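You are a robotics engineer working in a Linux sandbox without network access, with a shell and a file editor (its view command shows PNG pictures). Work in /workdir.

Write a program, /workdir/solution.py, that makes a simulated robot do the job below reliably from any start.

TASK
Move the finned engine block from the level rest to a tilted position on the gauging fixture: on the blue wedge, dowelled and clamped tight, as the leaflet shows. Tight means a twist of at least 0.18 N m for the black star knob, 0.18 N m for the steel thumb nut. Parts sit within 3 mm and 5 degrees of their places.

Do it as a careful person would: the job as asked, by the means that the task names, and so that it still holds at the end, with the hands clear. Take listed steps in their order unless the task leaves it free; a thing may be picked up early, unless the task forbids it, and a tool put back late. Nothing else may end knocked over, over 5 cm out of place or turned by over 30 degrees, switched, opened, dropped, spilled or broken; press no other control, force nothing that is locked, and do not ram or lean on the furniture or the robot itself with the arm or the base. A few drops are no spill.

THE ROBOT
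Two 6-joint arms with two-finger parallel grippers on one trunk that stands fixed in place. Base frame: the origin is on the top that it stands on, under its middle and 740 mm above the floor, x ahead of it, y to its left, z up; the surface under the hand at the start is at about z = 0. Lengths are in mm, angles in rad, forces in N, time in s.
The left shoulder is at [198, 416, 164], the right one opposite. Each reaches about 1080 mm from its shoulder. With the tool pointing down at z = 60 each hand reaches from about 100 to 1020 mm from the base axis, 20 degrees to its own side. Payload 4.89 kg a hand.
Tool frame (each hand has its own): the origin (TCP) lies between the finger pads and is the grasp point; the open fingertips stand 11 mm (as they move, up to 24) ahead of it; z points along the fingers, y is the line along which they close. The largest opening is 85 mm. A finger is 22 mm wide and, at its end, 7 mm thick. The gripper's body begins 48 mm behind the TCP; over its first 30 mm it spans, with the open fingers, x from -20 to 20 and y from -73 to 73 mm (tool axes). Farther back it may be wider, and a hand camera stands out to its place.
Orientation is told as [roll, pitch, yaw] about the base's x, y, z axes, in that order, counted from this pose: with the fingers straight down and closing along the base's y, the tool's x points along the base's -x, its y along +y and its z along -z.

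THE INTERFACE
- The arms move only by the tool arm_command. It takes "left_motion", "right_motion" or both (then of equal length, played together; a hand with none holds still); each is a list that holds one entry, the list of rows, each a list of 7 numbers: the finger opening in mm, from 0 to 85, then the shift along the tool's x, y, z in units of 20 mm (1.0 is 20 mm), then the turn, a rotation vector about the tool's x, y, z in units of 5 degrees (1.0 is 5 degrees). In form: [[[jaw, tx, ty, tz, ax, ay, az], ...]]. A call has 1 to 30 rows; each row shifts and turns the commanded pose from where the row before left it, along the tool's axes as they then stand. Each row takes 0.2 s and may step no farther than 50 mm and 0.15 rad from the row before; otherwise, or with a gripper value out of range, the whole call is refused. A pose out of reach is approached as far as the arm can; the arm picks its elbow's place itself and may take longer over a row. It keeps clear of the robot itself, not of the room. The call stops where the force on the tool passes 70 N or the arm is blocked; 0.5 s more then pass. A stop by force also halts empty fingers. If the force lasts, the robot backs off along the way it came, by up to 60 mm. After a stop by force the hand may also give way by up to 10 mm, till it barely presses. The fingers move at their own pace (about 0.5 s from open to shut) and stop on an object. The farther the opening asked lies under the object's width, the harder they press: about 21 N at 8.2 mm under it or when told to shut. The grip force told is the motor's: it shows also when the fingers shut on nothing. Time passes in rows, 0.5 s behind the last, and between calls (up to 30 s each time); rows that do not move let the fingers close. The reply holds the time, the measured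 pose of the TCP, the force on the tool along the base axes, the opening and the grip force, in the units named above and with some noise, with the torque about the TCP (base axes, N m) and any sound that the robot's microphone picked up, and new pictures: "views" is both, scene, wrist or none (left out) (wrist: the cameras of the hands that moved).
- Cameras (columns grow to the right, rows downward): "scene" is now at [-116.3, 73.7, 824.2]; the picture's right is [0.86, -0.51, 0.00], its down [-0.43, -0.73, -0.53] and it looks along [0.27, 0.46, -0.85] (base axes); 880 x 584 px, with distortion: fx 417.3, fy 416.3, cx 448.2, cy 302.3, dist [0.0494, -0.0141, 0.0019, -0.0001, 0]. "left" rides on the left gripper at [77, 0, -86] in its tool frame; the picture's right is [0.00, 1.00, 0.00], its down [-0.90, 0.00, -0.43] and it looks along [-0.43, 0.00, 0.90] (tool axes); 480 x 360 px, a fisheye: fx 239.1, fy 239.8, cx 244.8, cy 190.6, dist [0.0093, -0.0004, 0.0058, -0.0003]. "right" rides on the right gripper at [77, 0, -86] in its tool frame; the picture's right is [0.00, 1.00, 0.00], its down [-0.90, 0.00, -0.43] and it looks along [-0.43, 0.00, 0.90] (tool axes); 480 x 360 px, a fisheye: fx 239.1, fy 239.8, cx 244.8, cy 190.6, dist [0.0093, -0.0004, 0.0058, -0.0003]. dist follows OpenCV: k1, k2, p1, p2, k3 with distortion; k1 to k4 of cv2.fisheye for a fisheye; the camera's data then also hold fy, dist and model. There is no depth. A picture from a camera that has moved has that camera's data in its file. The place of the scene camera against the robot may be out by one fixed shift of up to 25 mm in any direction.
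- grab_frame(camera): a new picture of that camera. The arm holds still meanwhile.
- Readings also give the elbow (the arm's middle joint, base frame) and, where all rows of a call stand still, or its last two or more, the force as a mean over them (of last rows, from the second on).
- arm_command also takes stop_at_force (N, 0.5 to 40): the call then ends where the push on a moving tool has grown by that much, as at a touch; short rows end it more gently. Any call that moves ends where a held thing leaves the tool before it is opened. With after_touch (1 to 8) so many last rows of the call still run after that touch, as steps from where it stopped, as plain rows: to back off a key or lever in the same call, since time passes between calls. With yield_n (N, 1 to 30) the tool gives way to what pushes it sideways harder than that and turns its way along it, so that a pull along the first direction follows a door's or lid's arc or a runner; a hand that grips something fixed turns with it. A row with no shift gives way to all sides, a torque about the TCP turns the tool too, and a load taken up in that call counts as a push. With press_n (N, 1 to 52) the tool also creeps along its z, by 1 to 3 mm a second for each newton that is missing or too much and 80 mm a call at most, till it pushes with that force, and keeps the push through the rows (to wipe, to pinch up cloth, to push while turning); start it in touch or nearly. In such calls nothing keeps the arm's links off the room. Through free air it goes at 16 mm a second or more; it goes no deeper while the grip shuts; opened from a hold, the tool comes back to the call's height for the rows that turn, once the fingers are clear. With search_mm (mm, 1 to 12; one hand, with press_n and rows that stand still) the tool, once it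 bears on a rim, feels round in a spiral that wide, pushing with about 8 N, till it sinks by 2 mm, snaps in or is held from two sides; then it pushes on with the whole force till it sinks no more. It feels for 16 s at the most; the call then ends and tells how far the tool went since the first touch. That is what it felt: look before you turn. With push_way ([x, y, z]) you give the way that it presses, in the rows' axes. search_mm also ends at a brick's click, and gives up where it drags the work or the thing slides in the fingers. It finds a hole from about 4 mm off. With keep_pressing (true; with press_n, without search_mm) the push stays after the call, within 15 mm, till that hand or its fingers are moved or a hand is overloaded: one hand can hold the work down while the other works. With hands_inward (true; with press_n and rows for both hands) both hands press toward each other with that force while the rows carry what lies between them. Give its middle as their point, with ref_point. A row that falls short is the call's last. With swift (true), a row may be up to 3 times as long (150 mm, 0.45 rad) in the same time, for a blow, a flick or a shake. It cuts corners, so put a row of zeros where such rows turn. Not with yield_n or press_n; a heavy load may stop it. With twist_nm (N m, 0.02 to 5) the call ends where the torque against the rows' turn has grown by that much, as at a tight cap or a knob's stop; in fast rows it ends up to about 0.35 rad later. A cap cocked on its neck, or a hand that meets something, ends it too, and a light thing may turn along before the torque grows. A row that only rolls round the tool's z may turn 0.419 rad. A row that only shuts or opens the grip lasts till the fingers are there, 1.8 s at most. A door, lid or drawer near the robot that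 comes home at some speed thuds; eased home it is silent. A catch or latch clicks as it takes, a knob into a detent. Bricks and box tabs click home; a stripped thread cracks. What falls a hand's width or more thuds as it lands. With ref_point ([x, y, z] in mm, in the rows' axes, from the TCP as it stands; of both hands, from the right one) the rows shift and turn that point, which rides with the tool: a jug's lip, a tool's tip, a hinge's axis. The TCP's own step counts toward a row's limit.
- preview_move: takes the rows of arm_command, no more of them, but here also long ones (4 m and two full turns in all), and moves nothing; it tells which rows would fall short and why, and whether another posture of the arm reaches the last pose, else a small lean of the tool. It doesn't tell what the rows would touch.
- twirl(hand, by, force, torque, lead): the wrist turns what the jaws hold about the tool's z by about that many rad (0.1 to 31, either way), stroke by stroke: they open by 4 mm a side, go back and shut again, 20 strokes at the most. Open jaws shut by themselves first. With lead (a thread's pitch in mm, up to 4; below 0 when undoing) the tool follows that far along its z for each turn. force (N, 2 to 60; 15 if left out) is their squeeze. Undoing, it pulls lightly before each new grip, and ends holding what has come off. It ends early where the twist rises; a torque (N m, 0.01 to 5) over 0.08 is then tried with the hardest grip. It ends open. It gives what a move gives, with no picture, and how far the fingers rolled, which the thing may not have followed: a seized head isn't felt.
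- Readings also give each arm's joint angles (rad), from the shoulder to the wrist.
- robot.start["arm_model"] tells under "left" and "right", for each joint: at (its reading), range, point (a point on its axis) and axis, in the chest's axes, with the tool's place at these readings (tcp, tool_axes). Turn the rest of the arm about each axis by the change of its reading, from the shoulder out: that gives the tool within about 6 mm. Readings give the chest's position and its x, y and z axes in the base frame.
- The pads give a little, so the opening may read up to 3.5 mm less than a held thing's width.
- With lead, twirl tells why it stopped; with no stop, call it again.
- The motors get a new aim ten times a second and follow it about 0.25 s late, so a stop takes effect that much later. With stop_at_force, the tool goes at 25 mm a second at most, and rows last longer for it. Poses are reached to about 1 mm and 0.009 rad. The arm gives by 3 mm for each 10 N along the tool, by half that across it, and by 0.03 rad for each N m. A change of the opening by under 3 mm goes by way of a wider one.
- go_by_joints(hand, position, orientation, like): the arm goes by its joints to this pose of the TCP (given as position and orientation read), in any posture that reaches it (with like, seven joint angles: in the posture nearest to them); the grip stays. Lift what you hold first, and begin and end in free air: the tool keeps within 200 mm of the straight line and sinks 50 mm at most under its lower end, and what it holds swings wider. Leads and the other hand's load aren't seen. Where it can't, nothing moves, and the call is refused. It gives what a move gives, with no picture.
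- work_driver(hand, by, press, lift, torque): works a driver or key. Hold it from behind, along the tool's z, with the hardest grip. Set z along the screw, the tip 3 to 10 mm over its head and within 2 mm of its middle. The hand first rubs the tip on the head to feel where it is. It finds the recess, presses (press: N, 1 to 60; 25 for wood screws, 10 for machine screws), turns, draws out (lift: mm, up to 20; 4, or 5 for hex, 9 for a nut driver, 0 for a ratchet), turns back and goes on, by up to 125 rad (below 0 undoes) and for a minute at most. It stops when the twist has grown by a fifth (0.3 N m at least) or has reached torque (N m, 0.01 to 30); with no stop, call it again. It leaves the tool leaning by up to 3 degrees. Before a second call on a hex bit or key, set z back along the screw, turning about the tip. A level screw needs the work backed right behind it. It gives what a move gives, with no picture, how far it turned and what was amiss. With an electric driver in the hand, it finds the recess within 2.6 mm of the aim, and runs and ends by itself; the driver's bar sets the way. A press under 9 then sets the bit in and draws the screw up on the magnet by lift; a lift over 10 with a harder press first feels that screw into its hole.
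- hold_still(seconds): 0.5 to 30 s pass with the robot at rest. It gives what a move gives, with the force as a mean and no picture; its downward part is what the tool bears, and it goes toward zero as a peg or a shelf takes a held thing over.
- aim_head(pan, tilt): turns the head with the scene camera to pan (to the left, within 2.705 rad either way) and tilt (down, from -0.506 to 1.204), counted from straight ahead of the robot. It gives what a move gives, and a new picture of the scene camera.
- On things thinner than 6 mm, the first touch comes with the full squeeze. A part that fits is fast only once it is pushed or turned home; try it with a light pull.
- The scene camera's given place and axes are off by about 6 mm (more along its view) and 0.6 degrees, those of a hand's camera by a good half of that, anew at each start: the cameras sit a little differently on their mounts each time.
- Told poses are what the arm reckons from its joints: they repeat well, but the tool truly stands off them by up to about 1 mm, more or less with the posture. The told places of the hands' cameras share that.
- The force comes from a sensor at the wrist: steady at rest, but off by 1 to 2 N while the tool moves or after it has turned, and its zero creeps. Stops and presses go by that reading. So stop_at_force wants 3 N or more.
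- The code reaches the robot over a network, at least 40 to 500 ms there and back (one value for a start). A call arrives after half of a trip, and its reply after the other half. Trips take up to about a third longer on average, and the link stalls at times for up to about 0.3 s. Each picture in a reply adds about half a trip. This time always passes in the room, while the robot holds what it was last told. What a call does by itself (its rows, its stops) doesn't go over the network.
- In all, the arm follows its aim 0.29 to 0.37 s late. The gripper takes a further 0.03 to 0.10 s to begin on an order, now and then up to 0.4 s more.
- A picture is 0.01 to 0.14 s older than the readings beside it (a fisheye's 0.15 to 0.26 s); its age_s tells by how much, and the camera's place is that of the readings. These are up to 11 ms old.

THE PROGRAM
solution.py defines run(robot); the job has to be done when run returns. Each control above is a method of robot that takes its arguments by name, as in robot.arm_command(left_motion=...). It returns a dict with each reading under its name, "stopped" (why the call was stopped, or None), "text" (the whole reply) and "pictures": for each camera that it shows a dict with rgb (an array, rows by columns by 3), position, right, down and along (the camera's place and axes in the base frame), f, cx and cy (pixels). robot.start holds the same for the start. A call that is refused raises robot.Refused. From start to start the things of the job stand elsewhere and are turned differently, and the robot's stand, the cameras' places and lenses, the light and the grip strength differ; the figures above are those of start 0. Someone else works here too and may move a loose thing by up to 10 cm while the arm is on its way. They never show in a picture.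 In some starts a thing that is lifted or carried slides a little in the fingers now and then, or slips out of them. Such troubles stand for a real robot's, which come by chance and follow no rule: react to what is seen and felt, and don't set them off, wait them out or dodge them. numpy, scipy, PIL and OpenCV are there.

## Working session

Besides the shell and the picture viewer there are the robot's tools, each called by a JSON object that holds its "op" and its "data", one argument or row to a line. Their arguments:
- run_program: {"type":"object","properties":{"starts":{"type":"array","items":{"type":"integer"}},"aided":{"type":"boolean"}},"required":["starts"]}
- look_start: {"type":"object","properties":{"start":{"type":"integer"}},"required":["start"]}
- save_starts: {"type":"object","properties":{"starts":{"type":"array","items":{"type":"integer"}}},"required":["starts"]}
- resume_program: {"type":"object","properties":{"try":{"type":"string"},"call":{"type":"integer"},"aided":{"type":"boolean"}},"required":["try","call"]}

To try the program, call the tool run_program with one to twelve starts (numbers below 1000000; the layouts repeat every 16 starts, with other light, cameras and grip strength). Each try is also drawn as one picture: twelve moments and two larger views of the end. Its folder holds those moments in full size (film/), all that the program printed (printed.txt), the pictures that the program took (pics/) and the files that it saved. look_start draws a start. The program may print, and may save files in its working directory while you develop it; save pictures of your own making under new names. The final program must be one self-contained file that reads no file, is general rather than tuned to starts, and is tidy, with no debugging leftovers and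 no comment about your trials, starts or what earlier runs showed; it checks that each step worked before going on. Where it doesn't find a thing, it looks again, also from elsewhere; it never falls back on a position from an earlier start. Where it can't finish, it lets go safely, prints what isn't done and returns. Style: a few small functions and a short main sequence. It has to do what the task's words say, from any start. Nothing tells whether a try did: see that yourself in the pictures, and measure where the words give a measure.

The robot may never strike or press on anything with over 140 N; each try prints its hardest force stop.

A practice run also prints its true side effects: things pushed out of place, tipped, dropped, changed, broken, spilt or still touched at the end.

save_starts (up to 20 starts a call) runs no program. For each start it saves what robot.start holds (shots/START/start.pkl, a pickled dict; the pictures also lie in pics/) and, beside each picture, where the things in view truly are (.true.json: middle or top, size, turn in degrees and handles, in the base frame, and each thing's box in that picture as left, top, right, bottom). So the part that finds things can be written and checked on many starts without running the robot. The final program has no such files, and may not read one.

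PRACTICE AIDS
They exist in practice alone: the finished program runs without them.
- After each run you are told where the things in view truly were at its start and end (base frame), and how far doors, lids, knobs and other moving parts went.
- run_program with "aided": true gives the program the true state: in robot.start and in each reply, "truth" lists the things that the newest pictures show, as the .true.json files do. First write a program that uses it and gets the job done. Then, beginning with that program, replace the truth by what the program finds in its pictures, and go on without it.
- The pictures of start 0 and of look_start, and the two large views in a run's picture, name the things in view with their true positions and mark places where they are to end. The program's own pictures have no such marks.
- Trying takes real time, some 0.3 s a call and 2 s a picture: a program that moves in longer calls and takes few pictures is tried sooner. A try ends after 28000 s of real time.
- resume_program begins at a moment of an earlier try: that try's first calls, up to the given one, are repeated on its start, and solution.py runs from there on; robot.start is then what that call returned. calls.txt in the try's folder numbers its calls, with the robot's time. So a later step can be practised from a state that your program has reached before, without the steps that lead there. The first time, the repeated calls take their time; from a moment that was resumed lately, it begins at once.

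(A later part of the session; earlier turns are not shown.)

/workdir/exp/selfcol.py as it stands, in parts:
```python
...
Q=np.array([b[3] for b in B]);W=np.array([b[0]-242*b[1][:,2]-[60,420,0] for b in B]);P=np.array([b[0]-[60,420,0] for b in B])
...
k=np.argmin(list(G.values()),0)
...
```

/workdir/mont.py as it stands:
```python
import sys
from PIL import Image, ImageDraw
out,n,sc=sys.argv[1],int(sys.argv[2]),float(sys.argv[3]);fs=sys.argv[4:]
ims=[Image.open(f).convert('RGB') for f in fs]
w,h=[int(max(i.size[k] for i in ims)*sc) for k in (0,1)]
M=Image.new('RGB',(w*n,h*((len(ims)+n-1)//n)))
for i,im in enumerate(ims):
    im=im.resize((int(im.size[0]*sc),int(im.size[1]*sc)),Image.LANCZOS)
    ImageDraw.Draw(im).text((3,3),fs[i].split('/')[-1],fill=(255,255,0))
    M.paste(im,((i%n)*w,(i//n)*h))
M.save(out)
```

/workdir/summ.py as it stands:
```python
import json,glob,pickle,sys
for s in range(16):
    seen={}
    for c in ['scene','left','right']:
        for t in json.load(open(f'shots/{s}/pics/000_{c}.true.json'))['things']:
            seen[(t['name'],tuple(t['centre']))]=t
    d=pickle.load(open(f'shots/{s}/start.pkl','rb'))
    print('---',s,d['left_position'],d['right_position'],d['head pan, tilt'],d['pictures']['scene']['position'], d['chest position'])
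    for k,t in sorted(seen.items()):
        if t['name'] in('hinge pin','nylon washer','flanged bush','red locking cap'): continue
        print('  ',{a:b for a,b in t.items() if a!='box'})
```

View /workdir/start0/pics/000_scene.png

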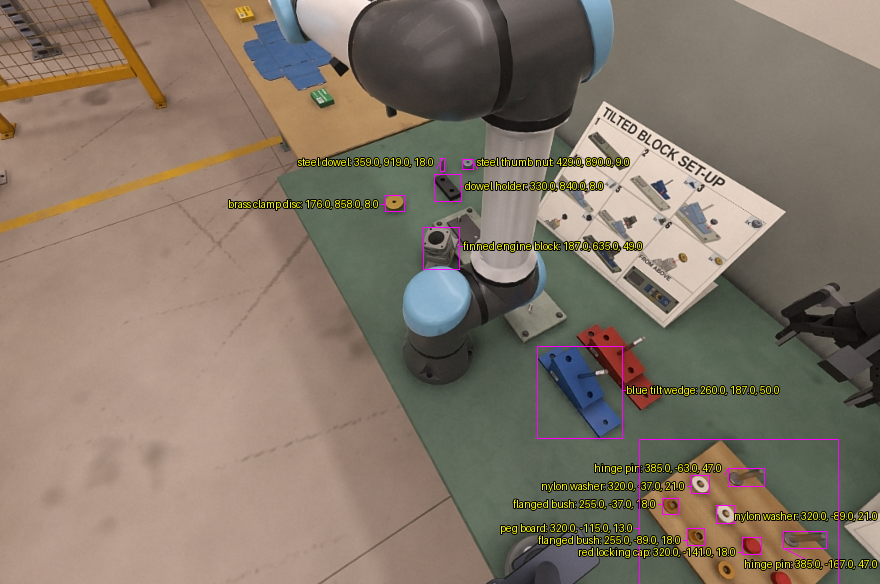

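```bash
cd /workdir; ls runs/004_start15/pics runs/005_start15/pics runs/006_start10/pics | grep png | tr '\n' ' '; ls pics; python3 summ.py | tail -n +81 | cut -c1-140 | grep -v "peg board"
```

```text
000_left.png 000_right.png 000_scene.png 001_scene.png 003_right.png 005_right.png 008_right.png 010_right.png 012_right.png 015_right.png 017_right.png 019_right.png 022_right.png 024_right.png 000_left.png 000_right.png 000_scene.png 004_right.png 009_right.png 014_right.png 019_right.png 024_right.png 029_right.png 034_right.png 039_right.png 044_right.png 049_right.png 054_right.png 059_right.png 064_right.png 069_right.png 074_right.png 079_right.png 084_right.png 089_right.png 093_right.png 098_right.png 103_right.png 000_left.png 000_right.png 000_scene.png 003_left.png 008_left.png 013_left.png 018_left.png 023_left.png 028_left.png 033_left.png 038_left.png 044_left.png 049_left.png 054_left.png 059_left.png all_left.png
all_scene.png
m.png
m2.png
s15.png
   {'name': 'red tilt wedge', 'centre': [365.0, 194.0, 58.0], 'size': [188.0, 56.0, 149.0], 'yaw': -90.0, 'tilt': 10, 'foot_top_z': [-32.0, 
   {'name': 'steel dowel', 'centre': [248.0, 983.0, 18.0], 'size': [12.0, 12.0, 36.0], 'yaw': 92.0, 'tilt': 0, 'foot_top_z': [0.0, 36.0]}
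   {'name': 'steel dowel', 'centre': [358.0, 772.0, 18.0], 'size': [12.0, 12.0, 36.0], 'yaw': -174.0, 'tilt': 0, 'foot_top_z': [0.0, 36.0]}
   {'name': 'steel thumb nut', 'centre': [169.0, 654.0, 9.0], 'size': [30.0, 30.0, 18.0], 'yaw': 152.0, 'tilt': 0, 'foot_top_z': [0.0, 18.0]
--- 8 [346.5, 845.3, 306.2] [381.5, 73.6, 359.1] [0.588, 0.897] [-81.1  52.6 834.1] [0.2, 0.1, 164.0]
   {'name': 'black star knob', 'centre': [137.0, 773.0, 13.0], 'size': [39.0, 39.0, 26.0], 'yaw': 111.0, 'tilt': 0, 'foot_top_z': [0.0, 27.0
   {'name': 'blue tilt wedge', 'centre': [260.0, 187.0, 50.0], 'size': [180.0, 56.0, 170.0], 'yaw': -90.0, 'tilt': 20, 'foot_top_z': [-61.0,
   {'name': 'brass clamp disc', 'centre': [403.0, 910.0, 8.0], 'size': [50.0, 50.0, 15.0], 'yaw': 147.0, 'tilt': 0, 'foot_top_z': [0.0, 15.0
   {'name': 'dowel holder', 'centre': [330.0, 840.0, 8.0], 'size': [90.0, 34.0, 16.0], 'yaw': -90.0, 'tilt': 0, 'foot_top_z': [0.0, 16.0]}
   {'name': 'finned engine block', 'centre': [260.0, 488.0, 55.0], 'size': [100.0, 56.0, 78.0], 'yaw': 0.0, 'tilt': 0, 'foot_top_z': [16.0, 
   {'name': 'leaflet', 'centre': [501.0, 604.0, 133.0], 'size': [420.0, 193.0, 265.0], 'yaw': -94.0, 'tilt': 0, 'foot_top_z': [0.0, 265.0]}
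   {'name': 'red tilt wedge', 'centre': [365.0, 194.0, 58.0], 'size': [188.0, 56.0, 149.0], 'yaw': -90.0, 'tilt': 10, 'foot_top_z': [-32.0, 
   {'name': 'steel dowel', 'centre': [73.0, 735.0, 18.0], 'size': [12.0, 12.0, 36.0], 'yaw': -146.0, 'tilt': 0, 'foot_top_z': [0.0, 36.0]}
   {'name': 'steel dowel', 'centre': [356.0, 622.0, 18.0], 'size': [12.0, 12.0, 36.0], 'yaw': -174.0, 'tilt': 0, 'foot_top_z': [0.0, 36.0]}
   {'name': 'steel thumb nut', 'centre': [374.0, 982.0, 9.0], 'size': [30.0, 30.0, 18.0], 'yaw': 61.0, 'tilt': 0, 'foot_top_z': [0.0, 18.0]}
--- 9 [206.8, 924.7, 276.1] [384.5, 54.9, 288.9] [1.044, 1.068] [-119.7   69.2  819.1] [0.1, 0.0, 163.9]
   {'name': 'black star knob', 'centre': [432.0, 758.0, 13.0], 'size': [39.0, 39.0, 26.0], 'yaw': 123.0, 'tilt': 0, 'foot_top_z': [0.0, 27.0
   {'name': 'blue tilt wedge', 'centre': [260.0, 187.0, 50.0], 'size': [180.0, 56.0, 170.0], 'yaw': -90.0, 'tilt': 20, 'foot_top_z': [-61.0,
   {'name': 'brass clamp disc', 'centre': [204.0, 891.0, 8.0], 'size': [50.0, 50.0, 15.0], 'yaw': -13.0, 'tilt': 0, 'foot_top_z': [0.0, 15.0
   {'name': 'dowel holder', 'centre': [330.0, 840.0, 8.0], 'size': [90.0, 34.0, 16.0], 'yaw': -90.0, 'tilt': 0, 'foot_top_z': [0.0, 16.0]}
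   {'name': 'finned engine block', 'centre': [321.0, 515.0, 55.0], 'size': [100.0, 56.0, 78.0], 'yaw': -45.0, 'tilt': 0, 'foot_top_z': [16.0
   {'name': 'red tilt wedge', 'centre': [365.0, 194.0, 58.0], 'size': [188.0, 56.0, 149.0], 'yaw': -90.0, 'tilt': 10, 'foot_top_z': [-32.0, 
   {'name': 'steel dowel', 'centre': [173.0, 700.0, 18.0], 'size': [12.0, 12.0, 36.0], 'yaw': 168.0, 'tilt': 0, 'foot_top_z': [0.0, 36.0]}
   {'name': 'steel dowel', 'centre': [389.0, 626.0, 18.0], 'size': [12.0, 12.0, 36.0], 'yaw': 67.0, 'tilt': 0, 'foot_top_z': [0.0, 36.0]}
   {'name': 'steel thumb nut', 'centre': [482.0, 966.0, 9.0], 'size': [30.0, 30.0, 18.0], 'yaw': -21.0, 'tilt': 0, 'foot_top_z': [0.0, 18.0]
--- 10 [207.9, 920.7, 304.9] [387.1, 38.1, 322.4] [0.745, 0.944] [-93.   61.8 829.8] [0.1, -0.1, 163.9]
   {'name': 'black star knob', 'centre': [186.0, 787.0, 13.0], 'size': [39.0, 39.0, 26.0], 'yaw': 80.0, 'tilt': 0, 'foot_top_z': [0.0, 27.0]
   {'name': 'blue tilt wedge', 'centre': [260.0, 187.0, 50.0], 'size': [180.0, 56.0, 170.0], 'yaw': -90.0, 'tilt': 20, 'foot_top_z': [-61.0,
   {'name': 'brass clamp disc', 'centre': [430.0, 608.0, 8.0], 'size': [50.0, 50.0, 15.0], 'yaw': 159.0, 'tilt': 0, 'foot_top_z': [0.0, 15.0
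   {'name': 'dowel holder', 'centre': [330.0, 840.0, 8.0], 'size': [90.0, 34.0, 16.0], 'yaw': -90.0, 'tilt': 0, 'foot_top_z': [0.0, 16.0]}
   {'name': 'finned engine block', 'centre': [272.0, 934.0, 39.0], 'size': [100.0, 56.0, 78.0], 'yaw': 92.0, 'tilt': 0, 'foot_top_z': [0.0, 
   {'name': 'red tilt wedge', 'centre': [365.0, 194.0, 58.0], 'size': [188.0, 56.0, 149.0], 'yaw': -90.0, 'tilt': 10, 'foot_top_z': [-32.0, 
   {'name': 'steel dowel', 'centre': [123.0, 593.0, 18.0], 'size': [12.0, 12.0, 36.0], 'yaw': -66.0, 'tilt': 0, 'foot_top_z': [0.0, 36.0]}
   {'name': 'steel dowel', 'centre': [379.0, 550.0, 6.0], 'size': [12.0, 12.0, 36.0], 'yaw': 102.0, 'tilt': 90, 'foot_top_z': [-1.0, 13.0]}
   {'name': 'steel thumb nut', 'centre': [102.0, 656.0, 9.0], 'size': [30.0, 30.0, 18.0], 'yaw': 8.0, 'tilt': 0, 'foot_top_z': [0.0, 18.0]}
--- 11 [207.9, 912.3, 353.2] [474.3, 27.1, 280.5] [0.522, 1.154] [-97.8  35.8 812.6] [-0.0, -0.0, 163.9]
   {'name': 'black star knob', 'centre': [314.0, 949.0, 13.0], 'size': [39.0, 39.0, 26.0], 'yaw': 8.0, 'tilt': 0, 'foot_top_z': [0.0, 27.0]}
   {'name': 'blue tilt wedge', 'centre': [260.0, 187.0, 50.0], 'size': [180.0, 56.0, 170.0], 'yaw': -90.0, 'tilt': 20, 'foot_top_z': [-61.0,
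   {'name': 'brass clamp disc', 'centre': [134.0, 625.0, 8.0], 'size': [50.0, 50.0, 15.0], 'yaw': -137.0, 'tilt': 0, 'foot_top_z': [0.0, 15.
   {'name': 'finned engine block', 'centre': [383.0, 481.0, 46.0], 'size': [100.0, 56.0, 78.0], 'yaw': -80.0, 'tilt': 21, 'foot_top_z': [0.0
   {'name': 'red tilt wedge', 'centre': [365.0, 194.0, 58.0], 'size': [188.0, 56.0, 149.0], 'yaw': -90.0, 'tilt': 10, 'foot_top_z': [-32.0, 
   {'name': 'steel dowel', 'centre': [248.0, 897.0, 18.0], 'size': [12.0, 12.0, 36.0], 'yaw': 103.0, 'tilt': 0, 'foot_top_z': [0.0, 36.0]}
   {'name': 'steel dowel', 'centre': [397.0, 680.0, 18.0], 'size': [12.0, 12.0, 36.0], 'yaw': -76.0, 'tilt': 0, 'foot_top_z': [0.0, 36.0]}
   {'name': 'steel thumb nut', 'centre': [395.0, 609.0, 9.0], 'size': [30.0, 30.0, 18.0], 'yaw': -148.0, 'tilt': 0, 'foot_top_z': [0.0, 18.0
--- 12 [206.2, 928.5, 326.4] [386.8, 38.2, 357.3] [0.548, 1.105] [-94.5  40.  816.3] [-0.1, 0.1, 164.2]
   {'name': 'black star knob', 'centre': [436.0, 809.0, 13.0], 'size': [39.0, 39.0, 26.0], 'yaw': -120.0, 'tilt': 0, 'foot_top_z': [0.0, 27.
   {'name': 'blue tilt wedge', 'centre': [260.0, 187.0, 50.0], 'size': [180.0, 56.0, 170.0], 'yaw': -90.0, 'tilt': 20, 'foot_top_z': [-61.0,
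   {'name': 'brass clamp disc', 'centre': [402.0, 916.0, 8.0], 'size': [50.0, 50.0, 15.0], 'yaw': -147.0, 'tilt': 0, 'foot_top_z': [0.0, 15.
   {'name': 'dowel holder', 'centre': [330.0, 840.0, 8.0], 'size': [90.0, 34.0, 16.0], 'yaw': -90.0, 'tilt': 0, 'foot_top_z': [0.0, 16.0]}
   {'name': 'finned engine block', 'centre': [419.0, 679.0, 28.0], 'size': [100.0, 56.0, 78.0], 'yaw': -79.0, 'tilt': 90, 'foot_top_z': [0.0
   {'name': 'red tilt wedge', 'centre': [365.0, 194.0, 58.0], 'size': [188.0, 56.0, 149.0], 'yaw': -90.0, 'tilt': 10, 'foot_top_z': [-32.0, 
   {'name': 'steel dowel', 'centre': [143.0, 648.0, 18.0], 'size': [12.0, 12.0, 36.0], 'yaw': -68.0, 'tilt': 0, 'foot_top_z': [0.0, 36.0]}
   {'name': 'steel dowel', 'centre': [336.0, 928.0, 18.0], 'size': [12.0, 12.0, 36.0], 'yaw': 142.0, 'tilt': 0, 'foot_top_z': [0.0, 36.0]}
   {'name': 'steel thumb nut', 'centre': [121.0, 596.0, 9.0], 'size': [30.0, 30.0, 18.0], 'yaw': 114.0, 'tilt': 0, 'foot_top_z': [0.0, 18.0]
--- 13 [207.3, 915.8, 276.3] [473.8, 30.9, 297.6] [0.902, 1.058] [-109.7   63.7  820. ] [-0.0, -0.0, 163.9]
   {'name': 'black star knob', 'centre': [426.0, 805.0, 13.0], 'size': [39.0, 39.0, 26.0], 'yaw': -85.0, 'tilt': 0, 'foot_top_z': [0.0, 27.0
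   {'name': 'blue tilt wedge', 'centre': [260.0, 187.0, 50.0], 'size': [180.0, 56.0, 170.0], 'yaw': -90.0, 'tilt': 20, 'foot_top_z': [-61.0,
   {'name': 'brass clamp disc', 'centre': [402.0, 629.0, 8.0], 'size': [50.0, 50.0, 15.0], 'yaw': -28.0, 'tilt': 0, 'foot_top_z': [0.0, 15.0
   {'name': 'dowel holder', 'centre': [330.0, 840.0, 8.0], 'size': [90.0, 34.0, 16.0], 'yaw': -90.0, 'tilt': 0, 'foot_top_z': [0.0, 16.0]}
   {'name': 'finned engine block', 'centre': [334.0, 475.0, 55.0], 'size': [100.0, 56.0, 78.0], 'yaw': -27.0, 'tilt': 0, 'foot_top_z': [16.0
   {'name': 'red tilt wedge', 'centre': [365.0, 194.0, 58.0], 'size': [188.0, 56.0, 149.0], 'yaw': -90.0, 'tilt': 10, 'foot_top_z': [-32.0, 
   {'name': 'steel dowel', 'centre': [226.0, 891.0, 18.0], 'size': [12.0, 12.0, 36.0], 'yaw': -44.0, 'tilt': 0, 'foot_top_z': [0.0, 36.0]}
   {'name': 'steel dowel', 'centre': [329.0, 945.0, 18.0], 'size': [12.0, 12.0, 36.0], 'yaw': -92.0, 'tilt': 0, 'foot_top_z': [0.0, 36.0]}
   {'name': 'steel thumb nut', 'centre': [228.0, 784.0, 9.0], 'size': [30.0, 30.0, 18.0], 'yaw': -145.0, 'tilt': 0, 'foot_top_z': [0.0, 18.0
--- 14 [207.6, 914.8, 317.2] [473.2, 30.8, 255.4] [0.635, 1.058] [-94.8  48.2 820. ] [0.0, 0.1, 164.1]
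   {'name': 'black star knob', 'centre': [405.0, 632.0, 13.0], 'size': [39.0, 39.0, 26.0], 'yaw': 180.0, 'tilt': 0, 'foot_top_z': [0.0, 27.0
   {'name': 'blue tilt wedge', 'centre': [260.0, 187.0, 50.0], 'size': [180.0, 56.0, 170.0], 'yaw': -90.0, 'tilt': 20, 'foot_top_z': [-61.0,
   {'name': 'brass clamp disc', 'centre': [380.0, 953.0, 8.0], 'size': [50.0, 50.0, 15.0], 'yaw': -175.0, 'tilt': 0, 'foot_top_z': [0.0, 15.
   {'name': 'dowel holder', 'centre': [330.0, 840.0, 8.0], 'size': [90.0, 34.0, 16.0], 'yaw': -90.0, 'tilt': 0, 'foot_top_z': [0.0, 16.0]}
   {'name': 'finned engine block', 'centre': [243.0, 525.0, 55.0], 'size': [100.0, 56.0, 78.0], 'yaw': -58.0, 'tilt': 0, 'foot_top_z': [16.0
   {'name': 'red tilt wedge', 'centre': [365.0, 194.0, 58.0], 'size': [188.0, 56.0, 149.0], 'yaw': -90.0, 'tilt': 10, 'foot_top_z': [-32.0, 
   {'name': 'steel dowel', 'centre': [221.0, 936.0, 18.0], 'size': [12.0, 12.0, 36.0], 'yaw': 37.0, 'tilt': 0, 'foot_top_z': [0.0, 36.0]}
   {'name': 'steel dowel', 'centre': [248.0, 856.0, 18.0], 'size': [12.0, 12.0, 36.0], 'yaw': -146.0, 'tilt': 0, 'foot_top_z': [0.0, 36.0]}
   {'name': 'steel thumb nut', 'centre': [129.0, 693.0, 9.0], 'size': [30.0, 30.0, 18.0], 'yaw': -114.0, 'tilt': 0, 'foot_top_z': [0.0, 18.0
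--- 15 [208.3, 914.3, 346.8] [473.7, 32.2, 277.7] [0.216, 1.045] [-79.7  17.6 821. ] [0.1, -0.0, 164.1]
   {'name': 'bearing box', 'centre': [190.0, 1005.0, 8.0], 'size': [75.0, 50.0, 16.0], 'yaw': -87.0, 'tilt': 0, 'foot_top_z': [0.0, 16.0]}
   {'name': 'black star knob', 'centre': [470.0, 487.0, 13.0], 'size': [39.0, 39.0, 26.0], 'yaw': 170.0, 'tilt': 0, 'foot_top_z': [0.0, 27.0
   {'name': 'blue mailer right inner wall', 'centre': [190.0, 1131.0, 2.0], 'handles': [[190.0, 1103.0, 2.0]], 'moves': 'turns', 'axis': [-1
   {'name': 'blue mailer right wall top', 'centre': [190.0, 1170.0, 2.0], 'moves': 'turns', 'axis': [-1.0, 0.0, 0.0], 'pivot': [190.0, 1174.
   {'name': 'blue tilt wedge', 'centre': [260.0, -213.0, 50.0], 'size': [180.0, 56.0, 170.0], 'yaw': -90.0, 'tilt': 20, 'foot_top_z': [-61.0
   {'name': 'brass clamp disc', 'centre': [97.0, 244.0, 8.0], 'size': [50.0, 50.0, 15.0], 'yaw': -161.0, 'tilt': 0, 'foot_top_z': [0.0, 15.0
   {'name': 'finned engine block', 'centre': [281.0, 473.0, 49.0], 'size': [100.0, 56.0, 78.0], 'yaw': -142.0, 'tilt': 11, 'foot_top_z': [0.
   {'name': 'leaflet', 'centre': [614.0, 139.0, 133.0], 'size': [420.0, 193.0, 265.0], 'yaw': -90.0, 'tilt': 0, 'foot_top_z': [0.0, 265.0]}
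   {'name': 'red tilt wedge', 'centre': [365.0, -206.0, 58.0], 'size': [188.0, 56.0, 149.0], 'yaw': -90.0, 'tilt': 10, 'foot_top_z': [-32.0,
   {'name': 'steel dowel', 'centre': [286.0, 558.0, 18.0], 'size': [12.0, 12.0, 36.0], 'yaw': 63.0, 'tilt': 0, 'foot_top_z': [0.0, 36.0]}
   {'name': 'steel dowel', 'centre': [397.0, 193.0, 18.0], 'size': [12.0, 12.0, 36.0], 'yaw': 47.0, 'tilt': 0, 'foot_top_z': [0.0, 36.0]}
   {'name': 'steel thumb nut', 'centre': [427.0, 264.0, 9.0], 'size': [30.0, 30.0, 18.0], 'yaw': 146.0, 'tilt': 0, 'foot_top_z': [0.0, 18.0]
```

```bash
cd /workdir; python3 mont.py pics/m.png 3 1.3 runs/004_start15/pics/0{08,10,12,15,17,19}_right.png; python3 mont.py pics/m2.png 4 1 runs/005_start15/pics/0{04,14,24,34,44,54,64,74,84,93,98}_right.png runs/005_start15/pics/103_right.png
```

```text
(no output)
```

View /workdir/pics/m.png

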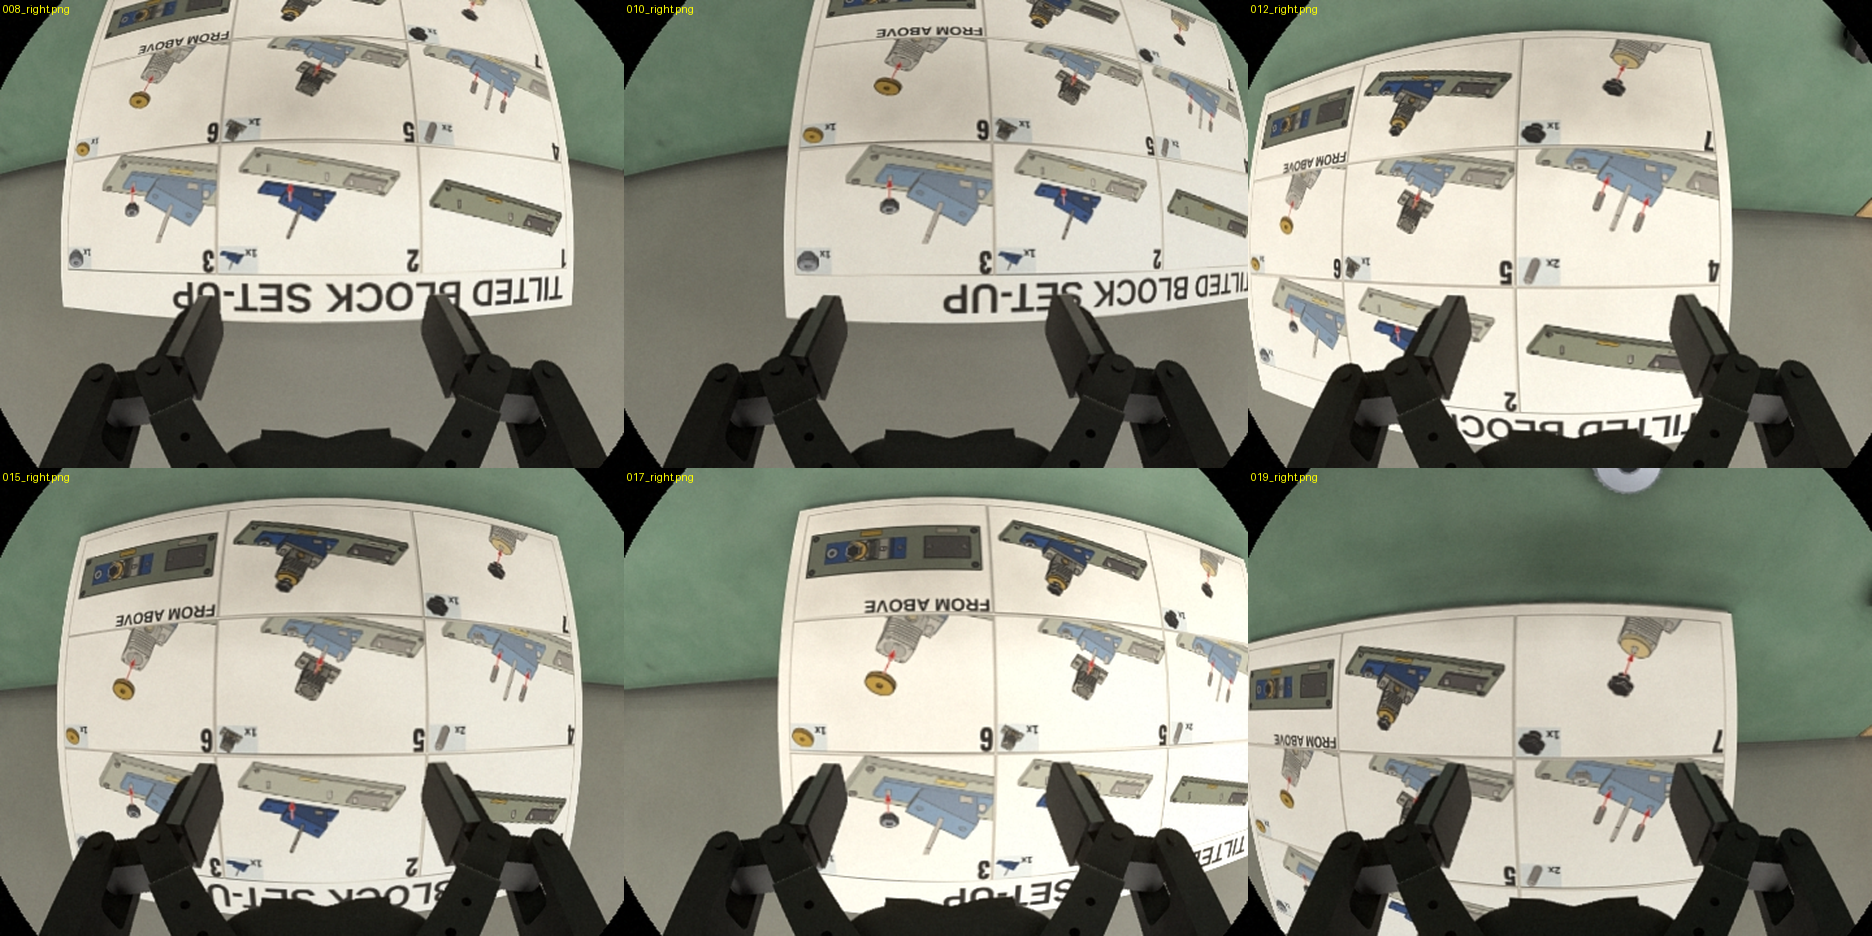

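View /workdir/pics/m2.png

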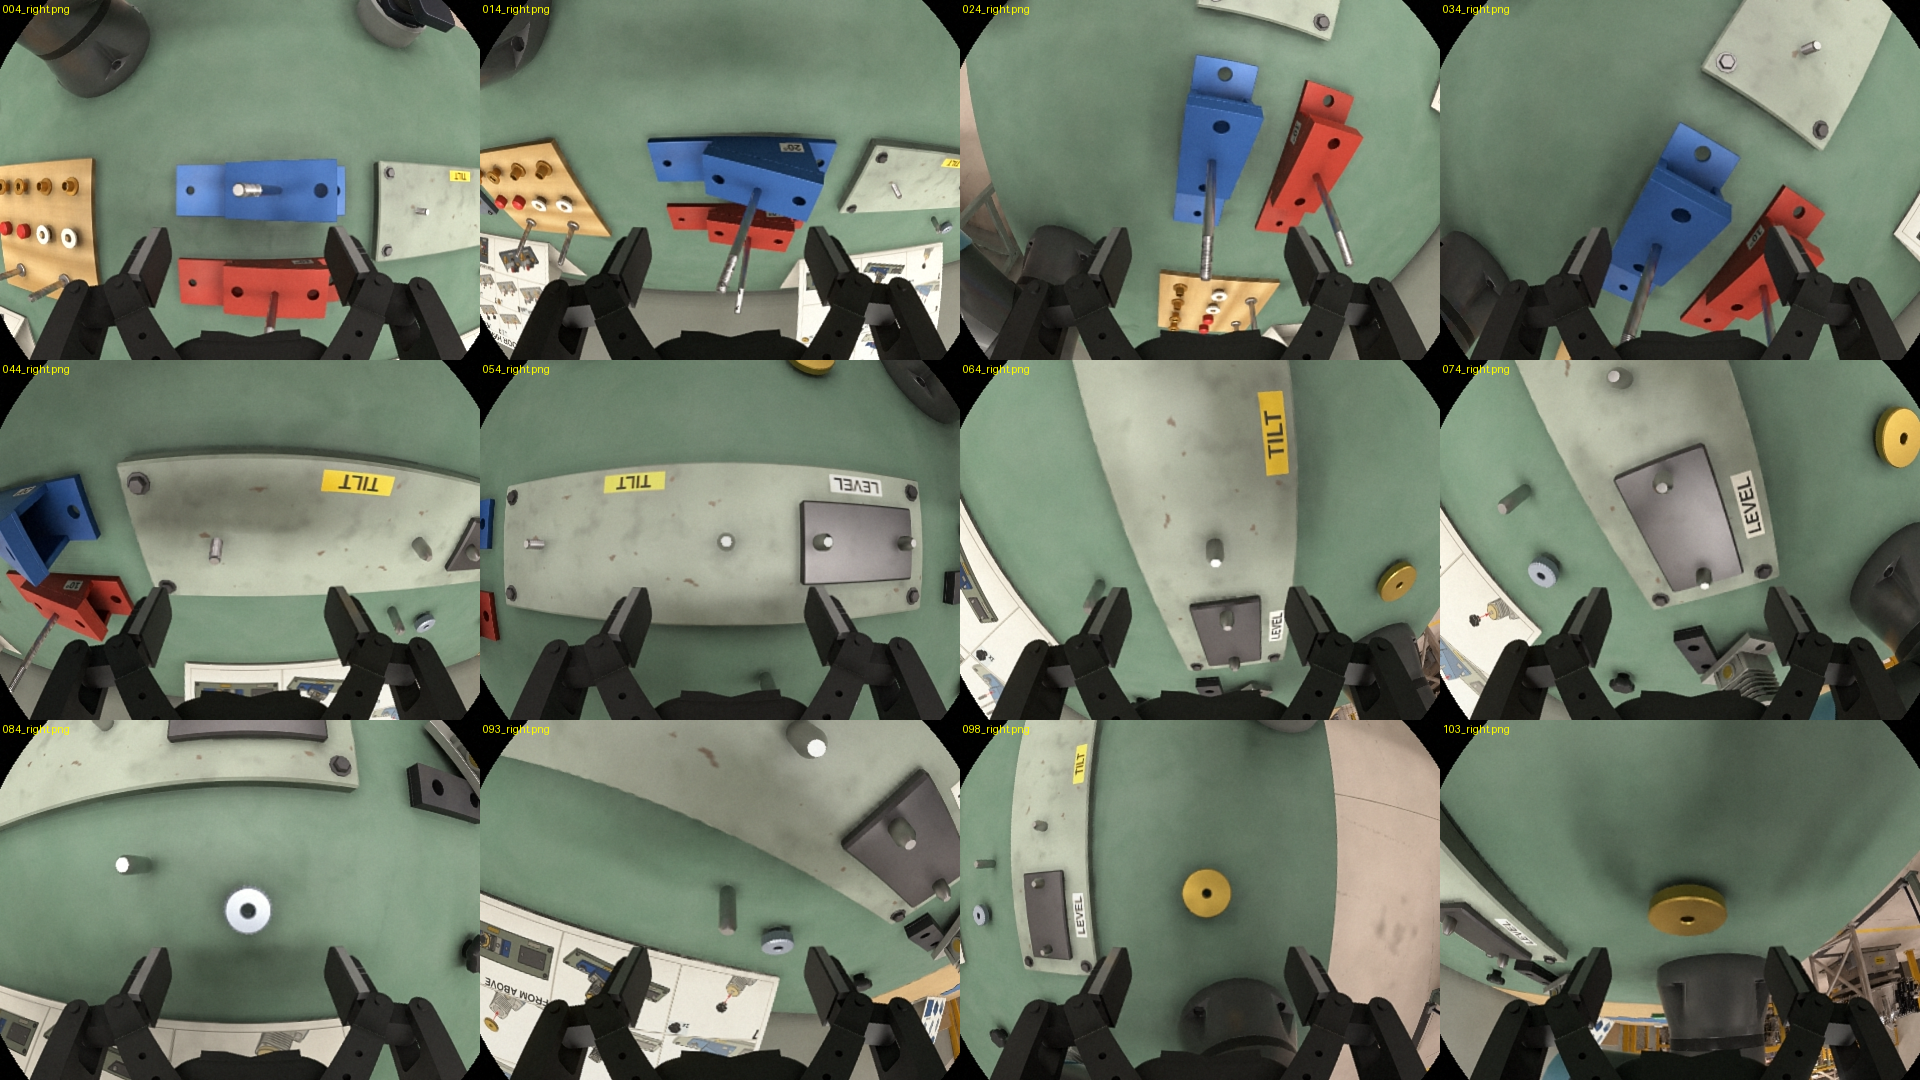

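```bash
cd /workdir; time python3 exp/selfcol.py 2>&1 | tail -22; python3 mont.py pics/m.png 4 1 runs/006_start10/pics/0{03,08,13,18,23,28,33,38,44,49,54,59}_left.png; cat exp/meas3.py
```

```text
Counter({"5 the robot's body": 679, "5the arm can't take that pose from this posture": 14, 'ok': 4, '5joint 6 at its end': 2, '5joint 1 at its end': 1})
679 [0. 0. 0.] [2.23638087 2.33213634 2.58676556 2.77469378 2.79333265]
(array([  1,  12,  37,  46,  33,  48,  38,  40,  43,  60,  54,  43,  44,
        34, 146,   0]), array([2.2 , 2.24, 2.28, 2.32, 2.36, 2.4 , 2.44, 2.48, 2.52, 2.56, 2.6 ,
       2.64, 2.68, 2.72, 2.76, 2.8 , 2.84]))
[-13.1  -2.7   6.3  15.4  56.9]
{'bz': 17.0, 'br': 75.0, 's1': 142.0, 'sr': 76.0, 'ur': 51.0, 'u0': 60.0, 'a0': 0.0, 'a1': 80.0, 'ar': 66.0, 'e0': -10.0, 'e1': 60.0, 'er': 55.0, 't0': -10.0, 't1': 90.0, 'tr': 55.0, 'g1': 151.0, 'gr': 65.0, 'cx': 74.0, 'cz': -107.0, 'cr': 36.0, 'fy': 66.0, 'fz': -50.0, 'fr2': 24.0, 'ty': 12.0, 'tz': -7.0, 'tr2': 28.0, 'q3': 278.0, 'oy': 60.0, 'oy2': -1.0}
[-22.8 -15.6  -7.5  -0.1   5.3  44.6  82.8]
('w1', 'base') 97 [-1.6 -1.1 -0.2  5.9 82.8]
('gr', 'sh') 8 [-5.2 -3.  -0.1  4.2  4.3]
('cam', 'base') 1 [1.4 1.4 1.4 1.4 1.4]
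('cam', 'sh') 95 [-22.8  -7.4   0.2   4.5  79.1]
('fin', 'base') 6 [-5.3 -5.2 -2.4  0.9  1.1]
('fin', 'sh') 145 [-20.6  -8.7   0.1   5.9  47.2]
('tip', 'base') 43 [-16.1  -8.4   0.5   9.9  20. ]
('tip', 'sh') 227 [-16.3  -9.7   0.1   4.5  71.4]
('tip', 'up') 2 [-10.7  -9.1  -2.9   3.3   4.9]
q3 55 [-5.3 -2.8 -0.1  2.4  3.4]
import sys;sys.path.insert(0,'/workdir')
from geo import *
import pickle
V=[load(f) for f in sorted(glob.glob('/workdir/runs/006_start10/pics/*left.png'))[1:]]
bd=dict(fx=50,fy=28,fh=9,cx=28,cy=25,ch=35,t=27.7,tr=10.5,h=78,br=19.3,dr=6.3,dx=39,sr=2.4,sx=20.5,pr=8,py=27,pz=22)
B=dict(build=block,dims=bd,pose=np.array([272,934,0,0,0,np.radians(92)]),free=np.array([1,1,1,0,0,1]),vary=[k for k in bd if k not in('h','fx','fy')],views=V[:8])
c10=c=bundle([B],V,np.zeros(6),(3,3,2,2))
V10=V
V=[load(f) for f in sorted(glob.glob('/workdir/runs/006_start1/pics/*left.png'))[1:]]
R=Rot.from_euler('z',39,degrees=True)*Rot.from_euler('x',-90,degrees=True)
B2=dict(build=block,dims=B['dims'],pose=np.r_[np.array([231,825,28])-R.apply([0,0,39]),R.as_rotvec()],free=np.ones(6),vary=[],views=V[:6])
c=bundle([B2],V,np.zeros(6),(4,3))
B2['vary']=B['vary'];c=bundle([B2],V,c,(2,2))
M=T(B2['pose'][:3],B2['pose'][3:])
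ims=[grid(rect(V[1],app(M,[-60,-28,90]),M[:3,0]*.25,-M[:3,2]*.25,480,400,c),-60,90,.25,-.25)]
V=[load(f) for f in sorted(glob.glob('/workdir/runs/005_start15/pics/*right.png'))[1:]]
corr=pickle.load(open('/workdir/exp/m1.pkl','rb'))[-1]
def side(d,c,az,corr):
    u=np.array([-np.sin(az),np.cos(az),0]);return grid(rect(d,np.array([c[0],c[1],45])-u*30,u*.125,[0,0,-.125],480,400,corr),-30,45,.125,-.125,5)
ims+=[side(V[17],(427,264),np.radians(30),corr),side(V[18],(397,193),np.radians(30),corr),side(V[20],(97,244),np.radians(90),corr)]
ims+=[grid(rect(V[16],[427-25,264-30,18],[0,.125,0],[.125,0,0],480,400,corr),-30,-25,.125,.125,5)]
ims+=[grid(rect(V[19],[97-25,244-30,15],[0,.125,0],[.125,0,0],480,400,corr),-30,-25,.125,.125,5)]
ims+=[grid(rect(V10[10],[379-25,550-30,6],[0,.125,0],[.125,0,0],480,400,c10),-30,-25,.125,.125,5)]
ims+=[grid(rect(V10[8],[270-25,772-30,26.5],[0,.125,0],[.125,0,0],480,400,c10),-30,-25,.125,.125,5)]
save('/workdir/pics/m.png',np.vstack([np.hstack(ims[i:i+4]) for i in(0,4)]))
real	0m16.153s
user	0m16.312s
sys	0m1.676s
```

View /workdir/pics/m.png

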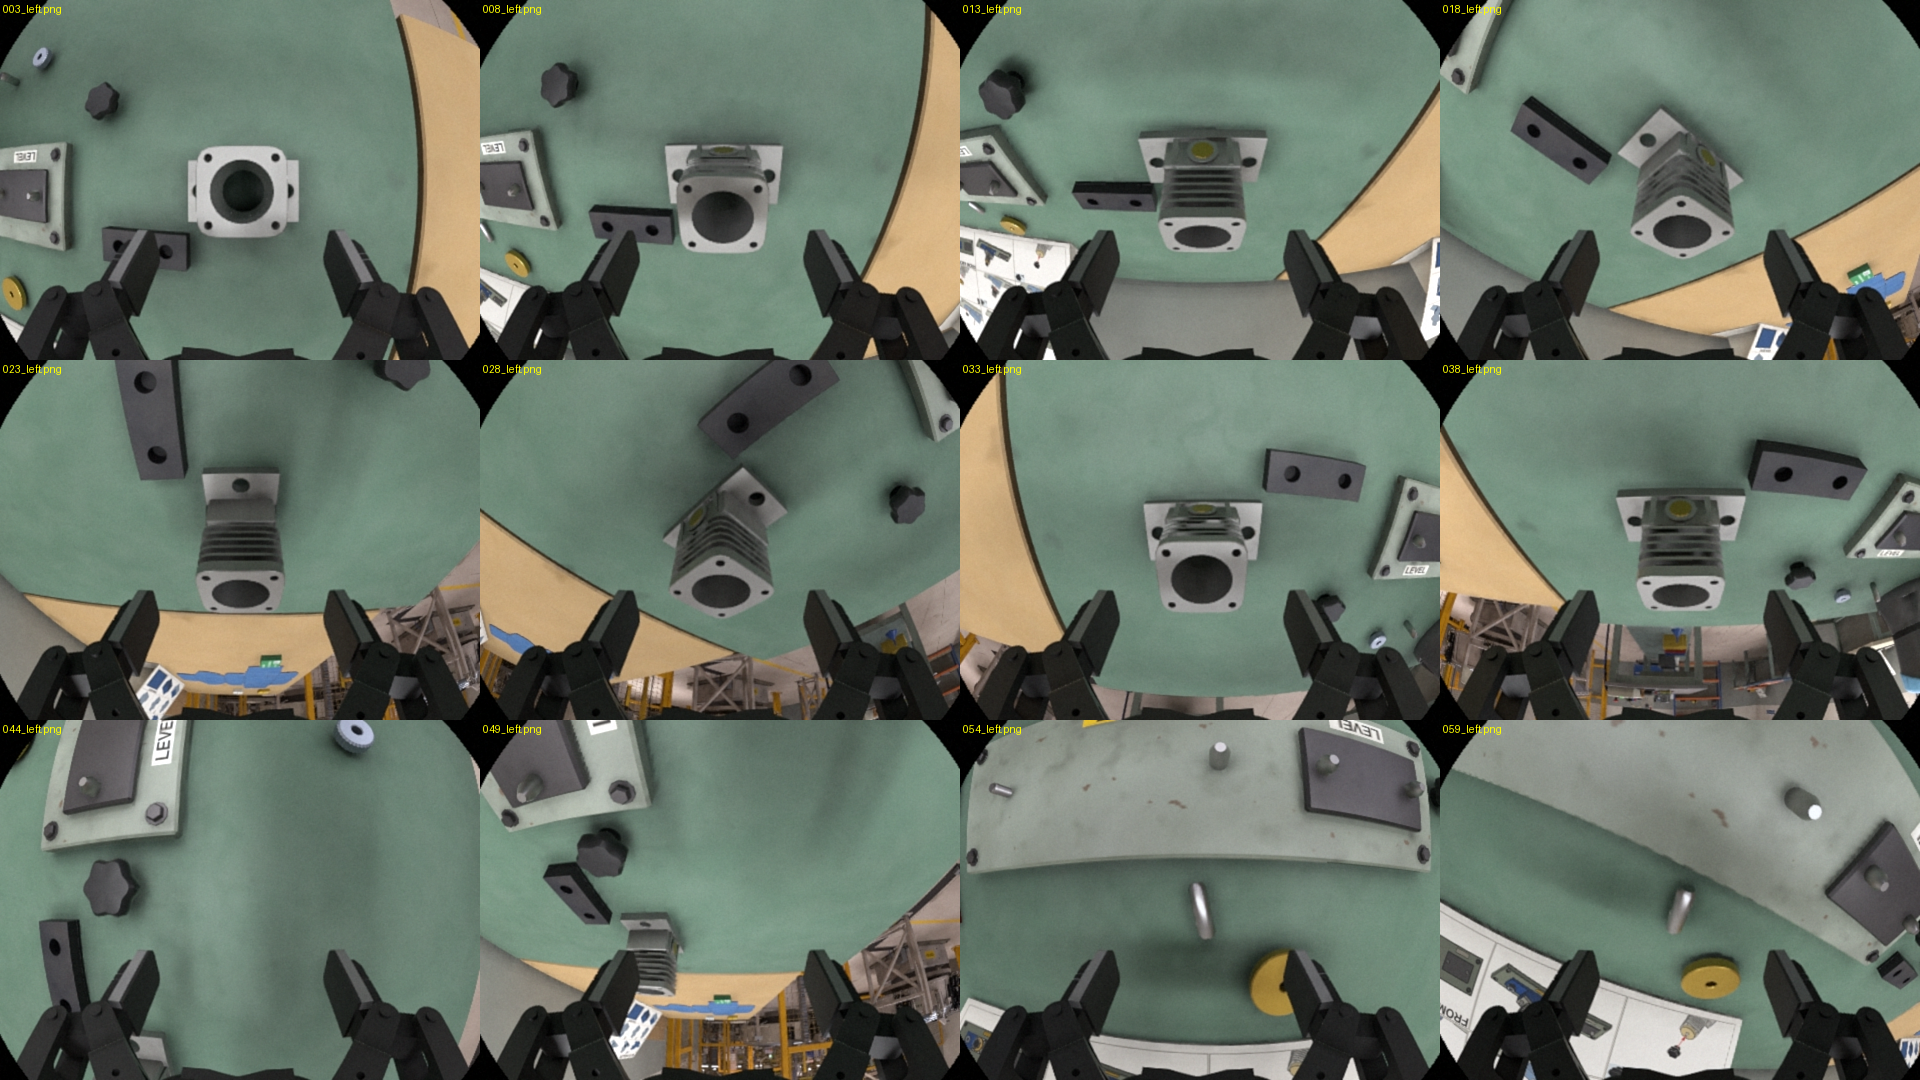

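```bash
cd /workdir; cat >> exp/selfcol.py <<'E'
np.set_printoptions(suppress=True,precision=2,linewidth=150)
for i in np.argsort(-r)[:22]: print(r[i].round(),Q[i],Pp[i].round(),list(G)[k[i]],J[i].round())
print(np.percentile(Q[:,3],[0,5,50,95,100]),np.percentile(Q[:,4],[0,5,50,95,100]))
E
python3 exp/selfcol.py 2>&1 | tail -23; cat exp/e6.py
```

```text
83.0 [-1.08 -0.99  2.55  2.1   1.86 -1.54] [231. 603. 256.] ('w1', 'base') 30.0
79.0 [-1.05 -1.05  2.42  1.69  1.53 -0.28] [277. 511. 256.] ('cam', 'sh') 30.0
71.0 [-1.12 -0.96  2.4   1.52  1.3  -0.77] [308. 478. 233.] ('tip', 'sh') 30.0
71.0 [-1.05 -1.24  2.49  1.71  1.4  -2.72] [294. 476. 259.] ('tip', 'sh') 85.0
62.0 [-1.21 -0.94  2.4   1.42  1.09 -1.49] [339. 461. 242.] ('tip', 'sh') 30.0
52.0 [-1.18 -0.94  2.63  2.27  1.57 -1.1 ] [284. 612. 220.] ('w1', 'base') 85.0
47.0 [-1.05 -1.04  2.39  1.42  1.1   0.65] [336. 415. 259.] ('fin', 'sh') 30.0
44.0 [-1.07 -1.01  2.65  1.74  0.84  0.45] [391. 408. 194.] ('w1', 'base') 30.0
37.0 [-1.19 -0.94  2.5   1.6   1.49 -0.49] [261. 509. 181.] ('cam', 'sh') 30.0
37.0 [-1.06 -1.31  2.58  1.79  1.27  0.2 ] [320. 465. 239.] ('cam', 'sh') 85.0
34.0 [-1.05 -1.25  2.61  1.89  1.25 -1.73] [334. 475. 232.] ('fin', 'sh') 85.0
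29.0 [-1.05 -1.11  2.42  1.38  1.51 -0.11] [246. 448. 221.] ('tip', 'sh') 85.0
27.0 [-1.11 -0.97  2.3   1.26  1.71  0.82] [201. 477. 252.] ('tip', 'sh') 30.0
27.0 [-1.24 -0.95  2.52  1.53  1.25 -0.98] [302. 482. 177.] ('cam', 'sh') 30.0
24.0 [-1.14 -0.94  2.7   2.43  1.65  0.22] [277. 617. 214.] ('w1', 'base') 30.0
23.0 [-1.18 -0.94  2.7   2.15  2.23  0.6 ] [125. 617. 201.] ('w1', 'base') 85.0
21.0 [-1.28 -0.97  2.42  1.47  1.51 -0.94] [242. 514. 209.] ('tip', 'sh') 85.0
20.0 [-1.06 -1.28  2.42  1.37  1.9   0.27] [158. 479. 251.] ('tip', 'base') 85.0
20.0 [-1.19 -0.94  2.55  1.64  1.92 -0.71] [166. 546. 177.] ('fin', 'sh') 30.0
18.0 [-0.34 -0.12  2.61  1.84  2.05  2.41] [195. 443.  42.] ('tip', 'base') 85.0
18.0 [-1.06 -1.24  2.51  1.53  1.49  0.52] [259. 460. 214.] ('tip', 'sh') 85.0
17.0 [-1.09 -0.21  2.64  1.93  2.11  1.51] [139. 551.  51.] ('tip', 'base') 30.0
[0.52 1.06 1.62 2.93 4.04] [0.78 1.13 1.6  2.16 2.33]
import json,re
def run(robot):
    a=Arm(robot,'left');b=Arm(robot,'right')
    b.move([300,-500,350])
    a.move([400,700,250])
    g=np.random.default_rng(0);out=[]
    while len(out)<700:
        az=g.uniform(-.6,1.3);u=np.array([np.cos(az),np.sin(az),0]);z=g.uniform(20,260);th=g.uniform(0,2*np.pi)
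        R=Rot.from_rotvec(g.uniform(0,.8)*np.array([np.cos(th),np.sin(th),0])).as_matrix()@rz(g.uniform(-2.8,2.8))@R0
        far=np.array([60,420,z])+u*480;near=np.array([60,420,z])+u*60
        with np.errstate(all='ignore'): Q=np.array([ik(far+(near-far)*k,R) for k in np.linspace(0,.65,8)])
        if not np.isfinite(Q[0]).all() or np.nanmax(np.abs(Q[:,5]))>2.7: continue
        q0=ik(a.p,a.R);jaw=float(g.choice([30,85]))
        t=prev(a,[fk(q0+(Q[0]-q0)*k) for k in(.25,.5,.75,1)]+[(near,R)],jaw)
        out.append([far.tolist(),near.tolist(),R.tolist(),jaw,t])
    json.dump(out,open('selfcol.json','w'))
```

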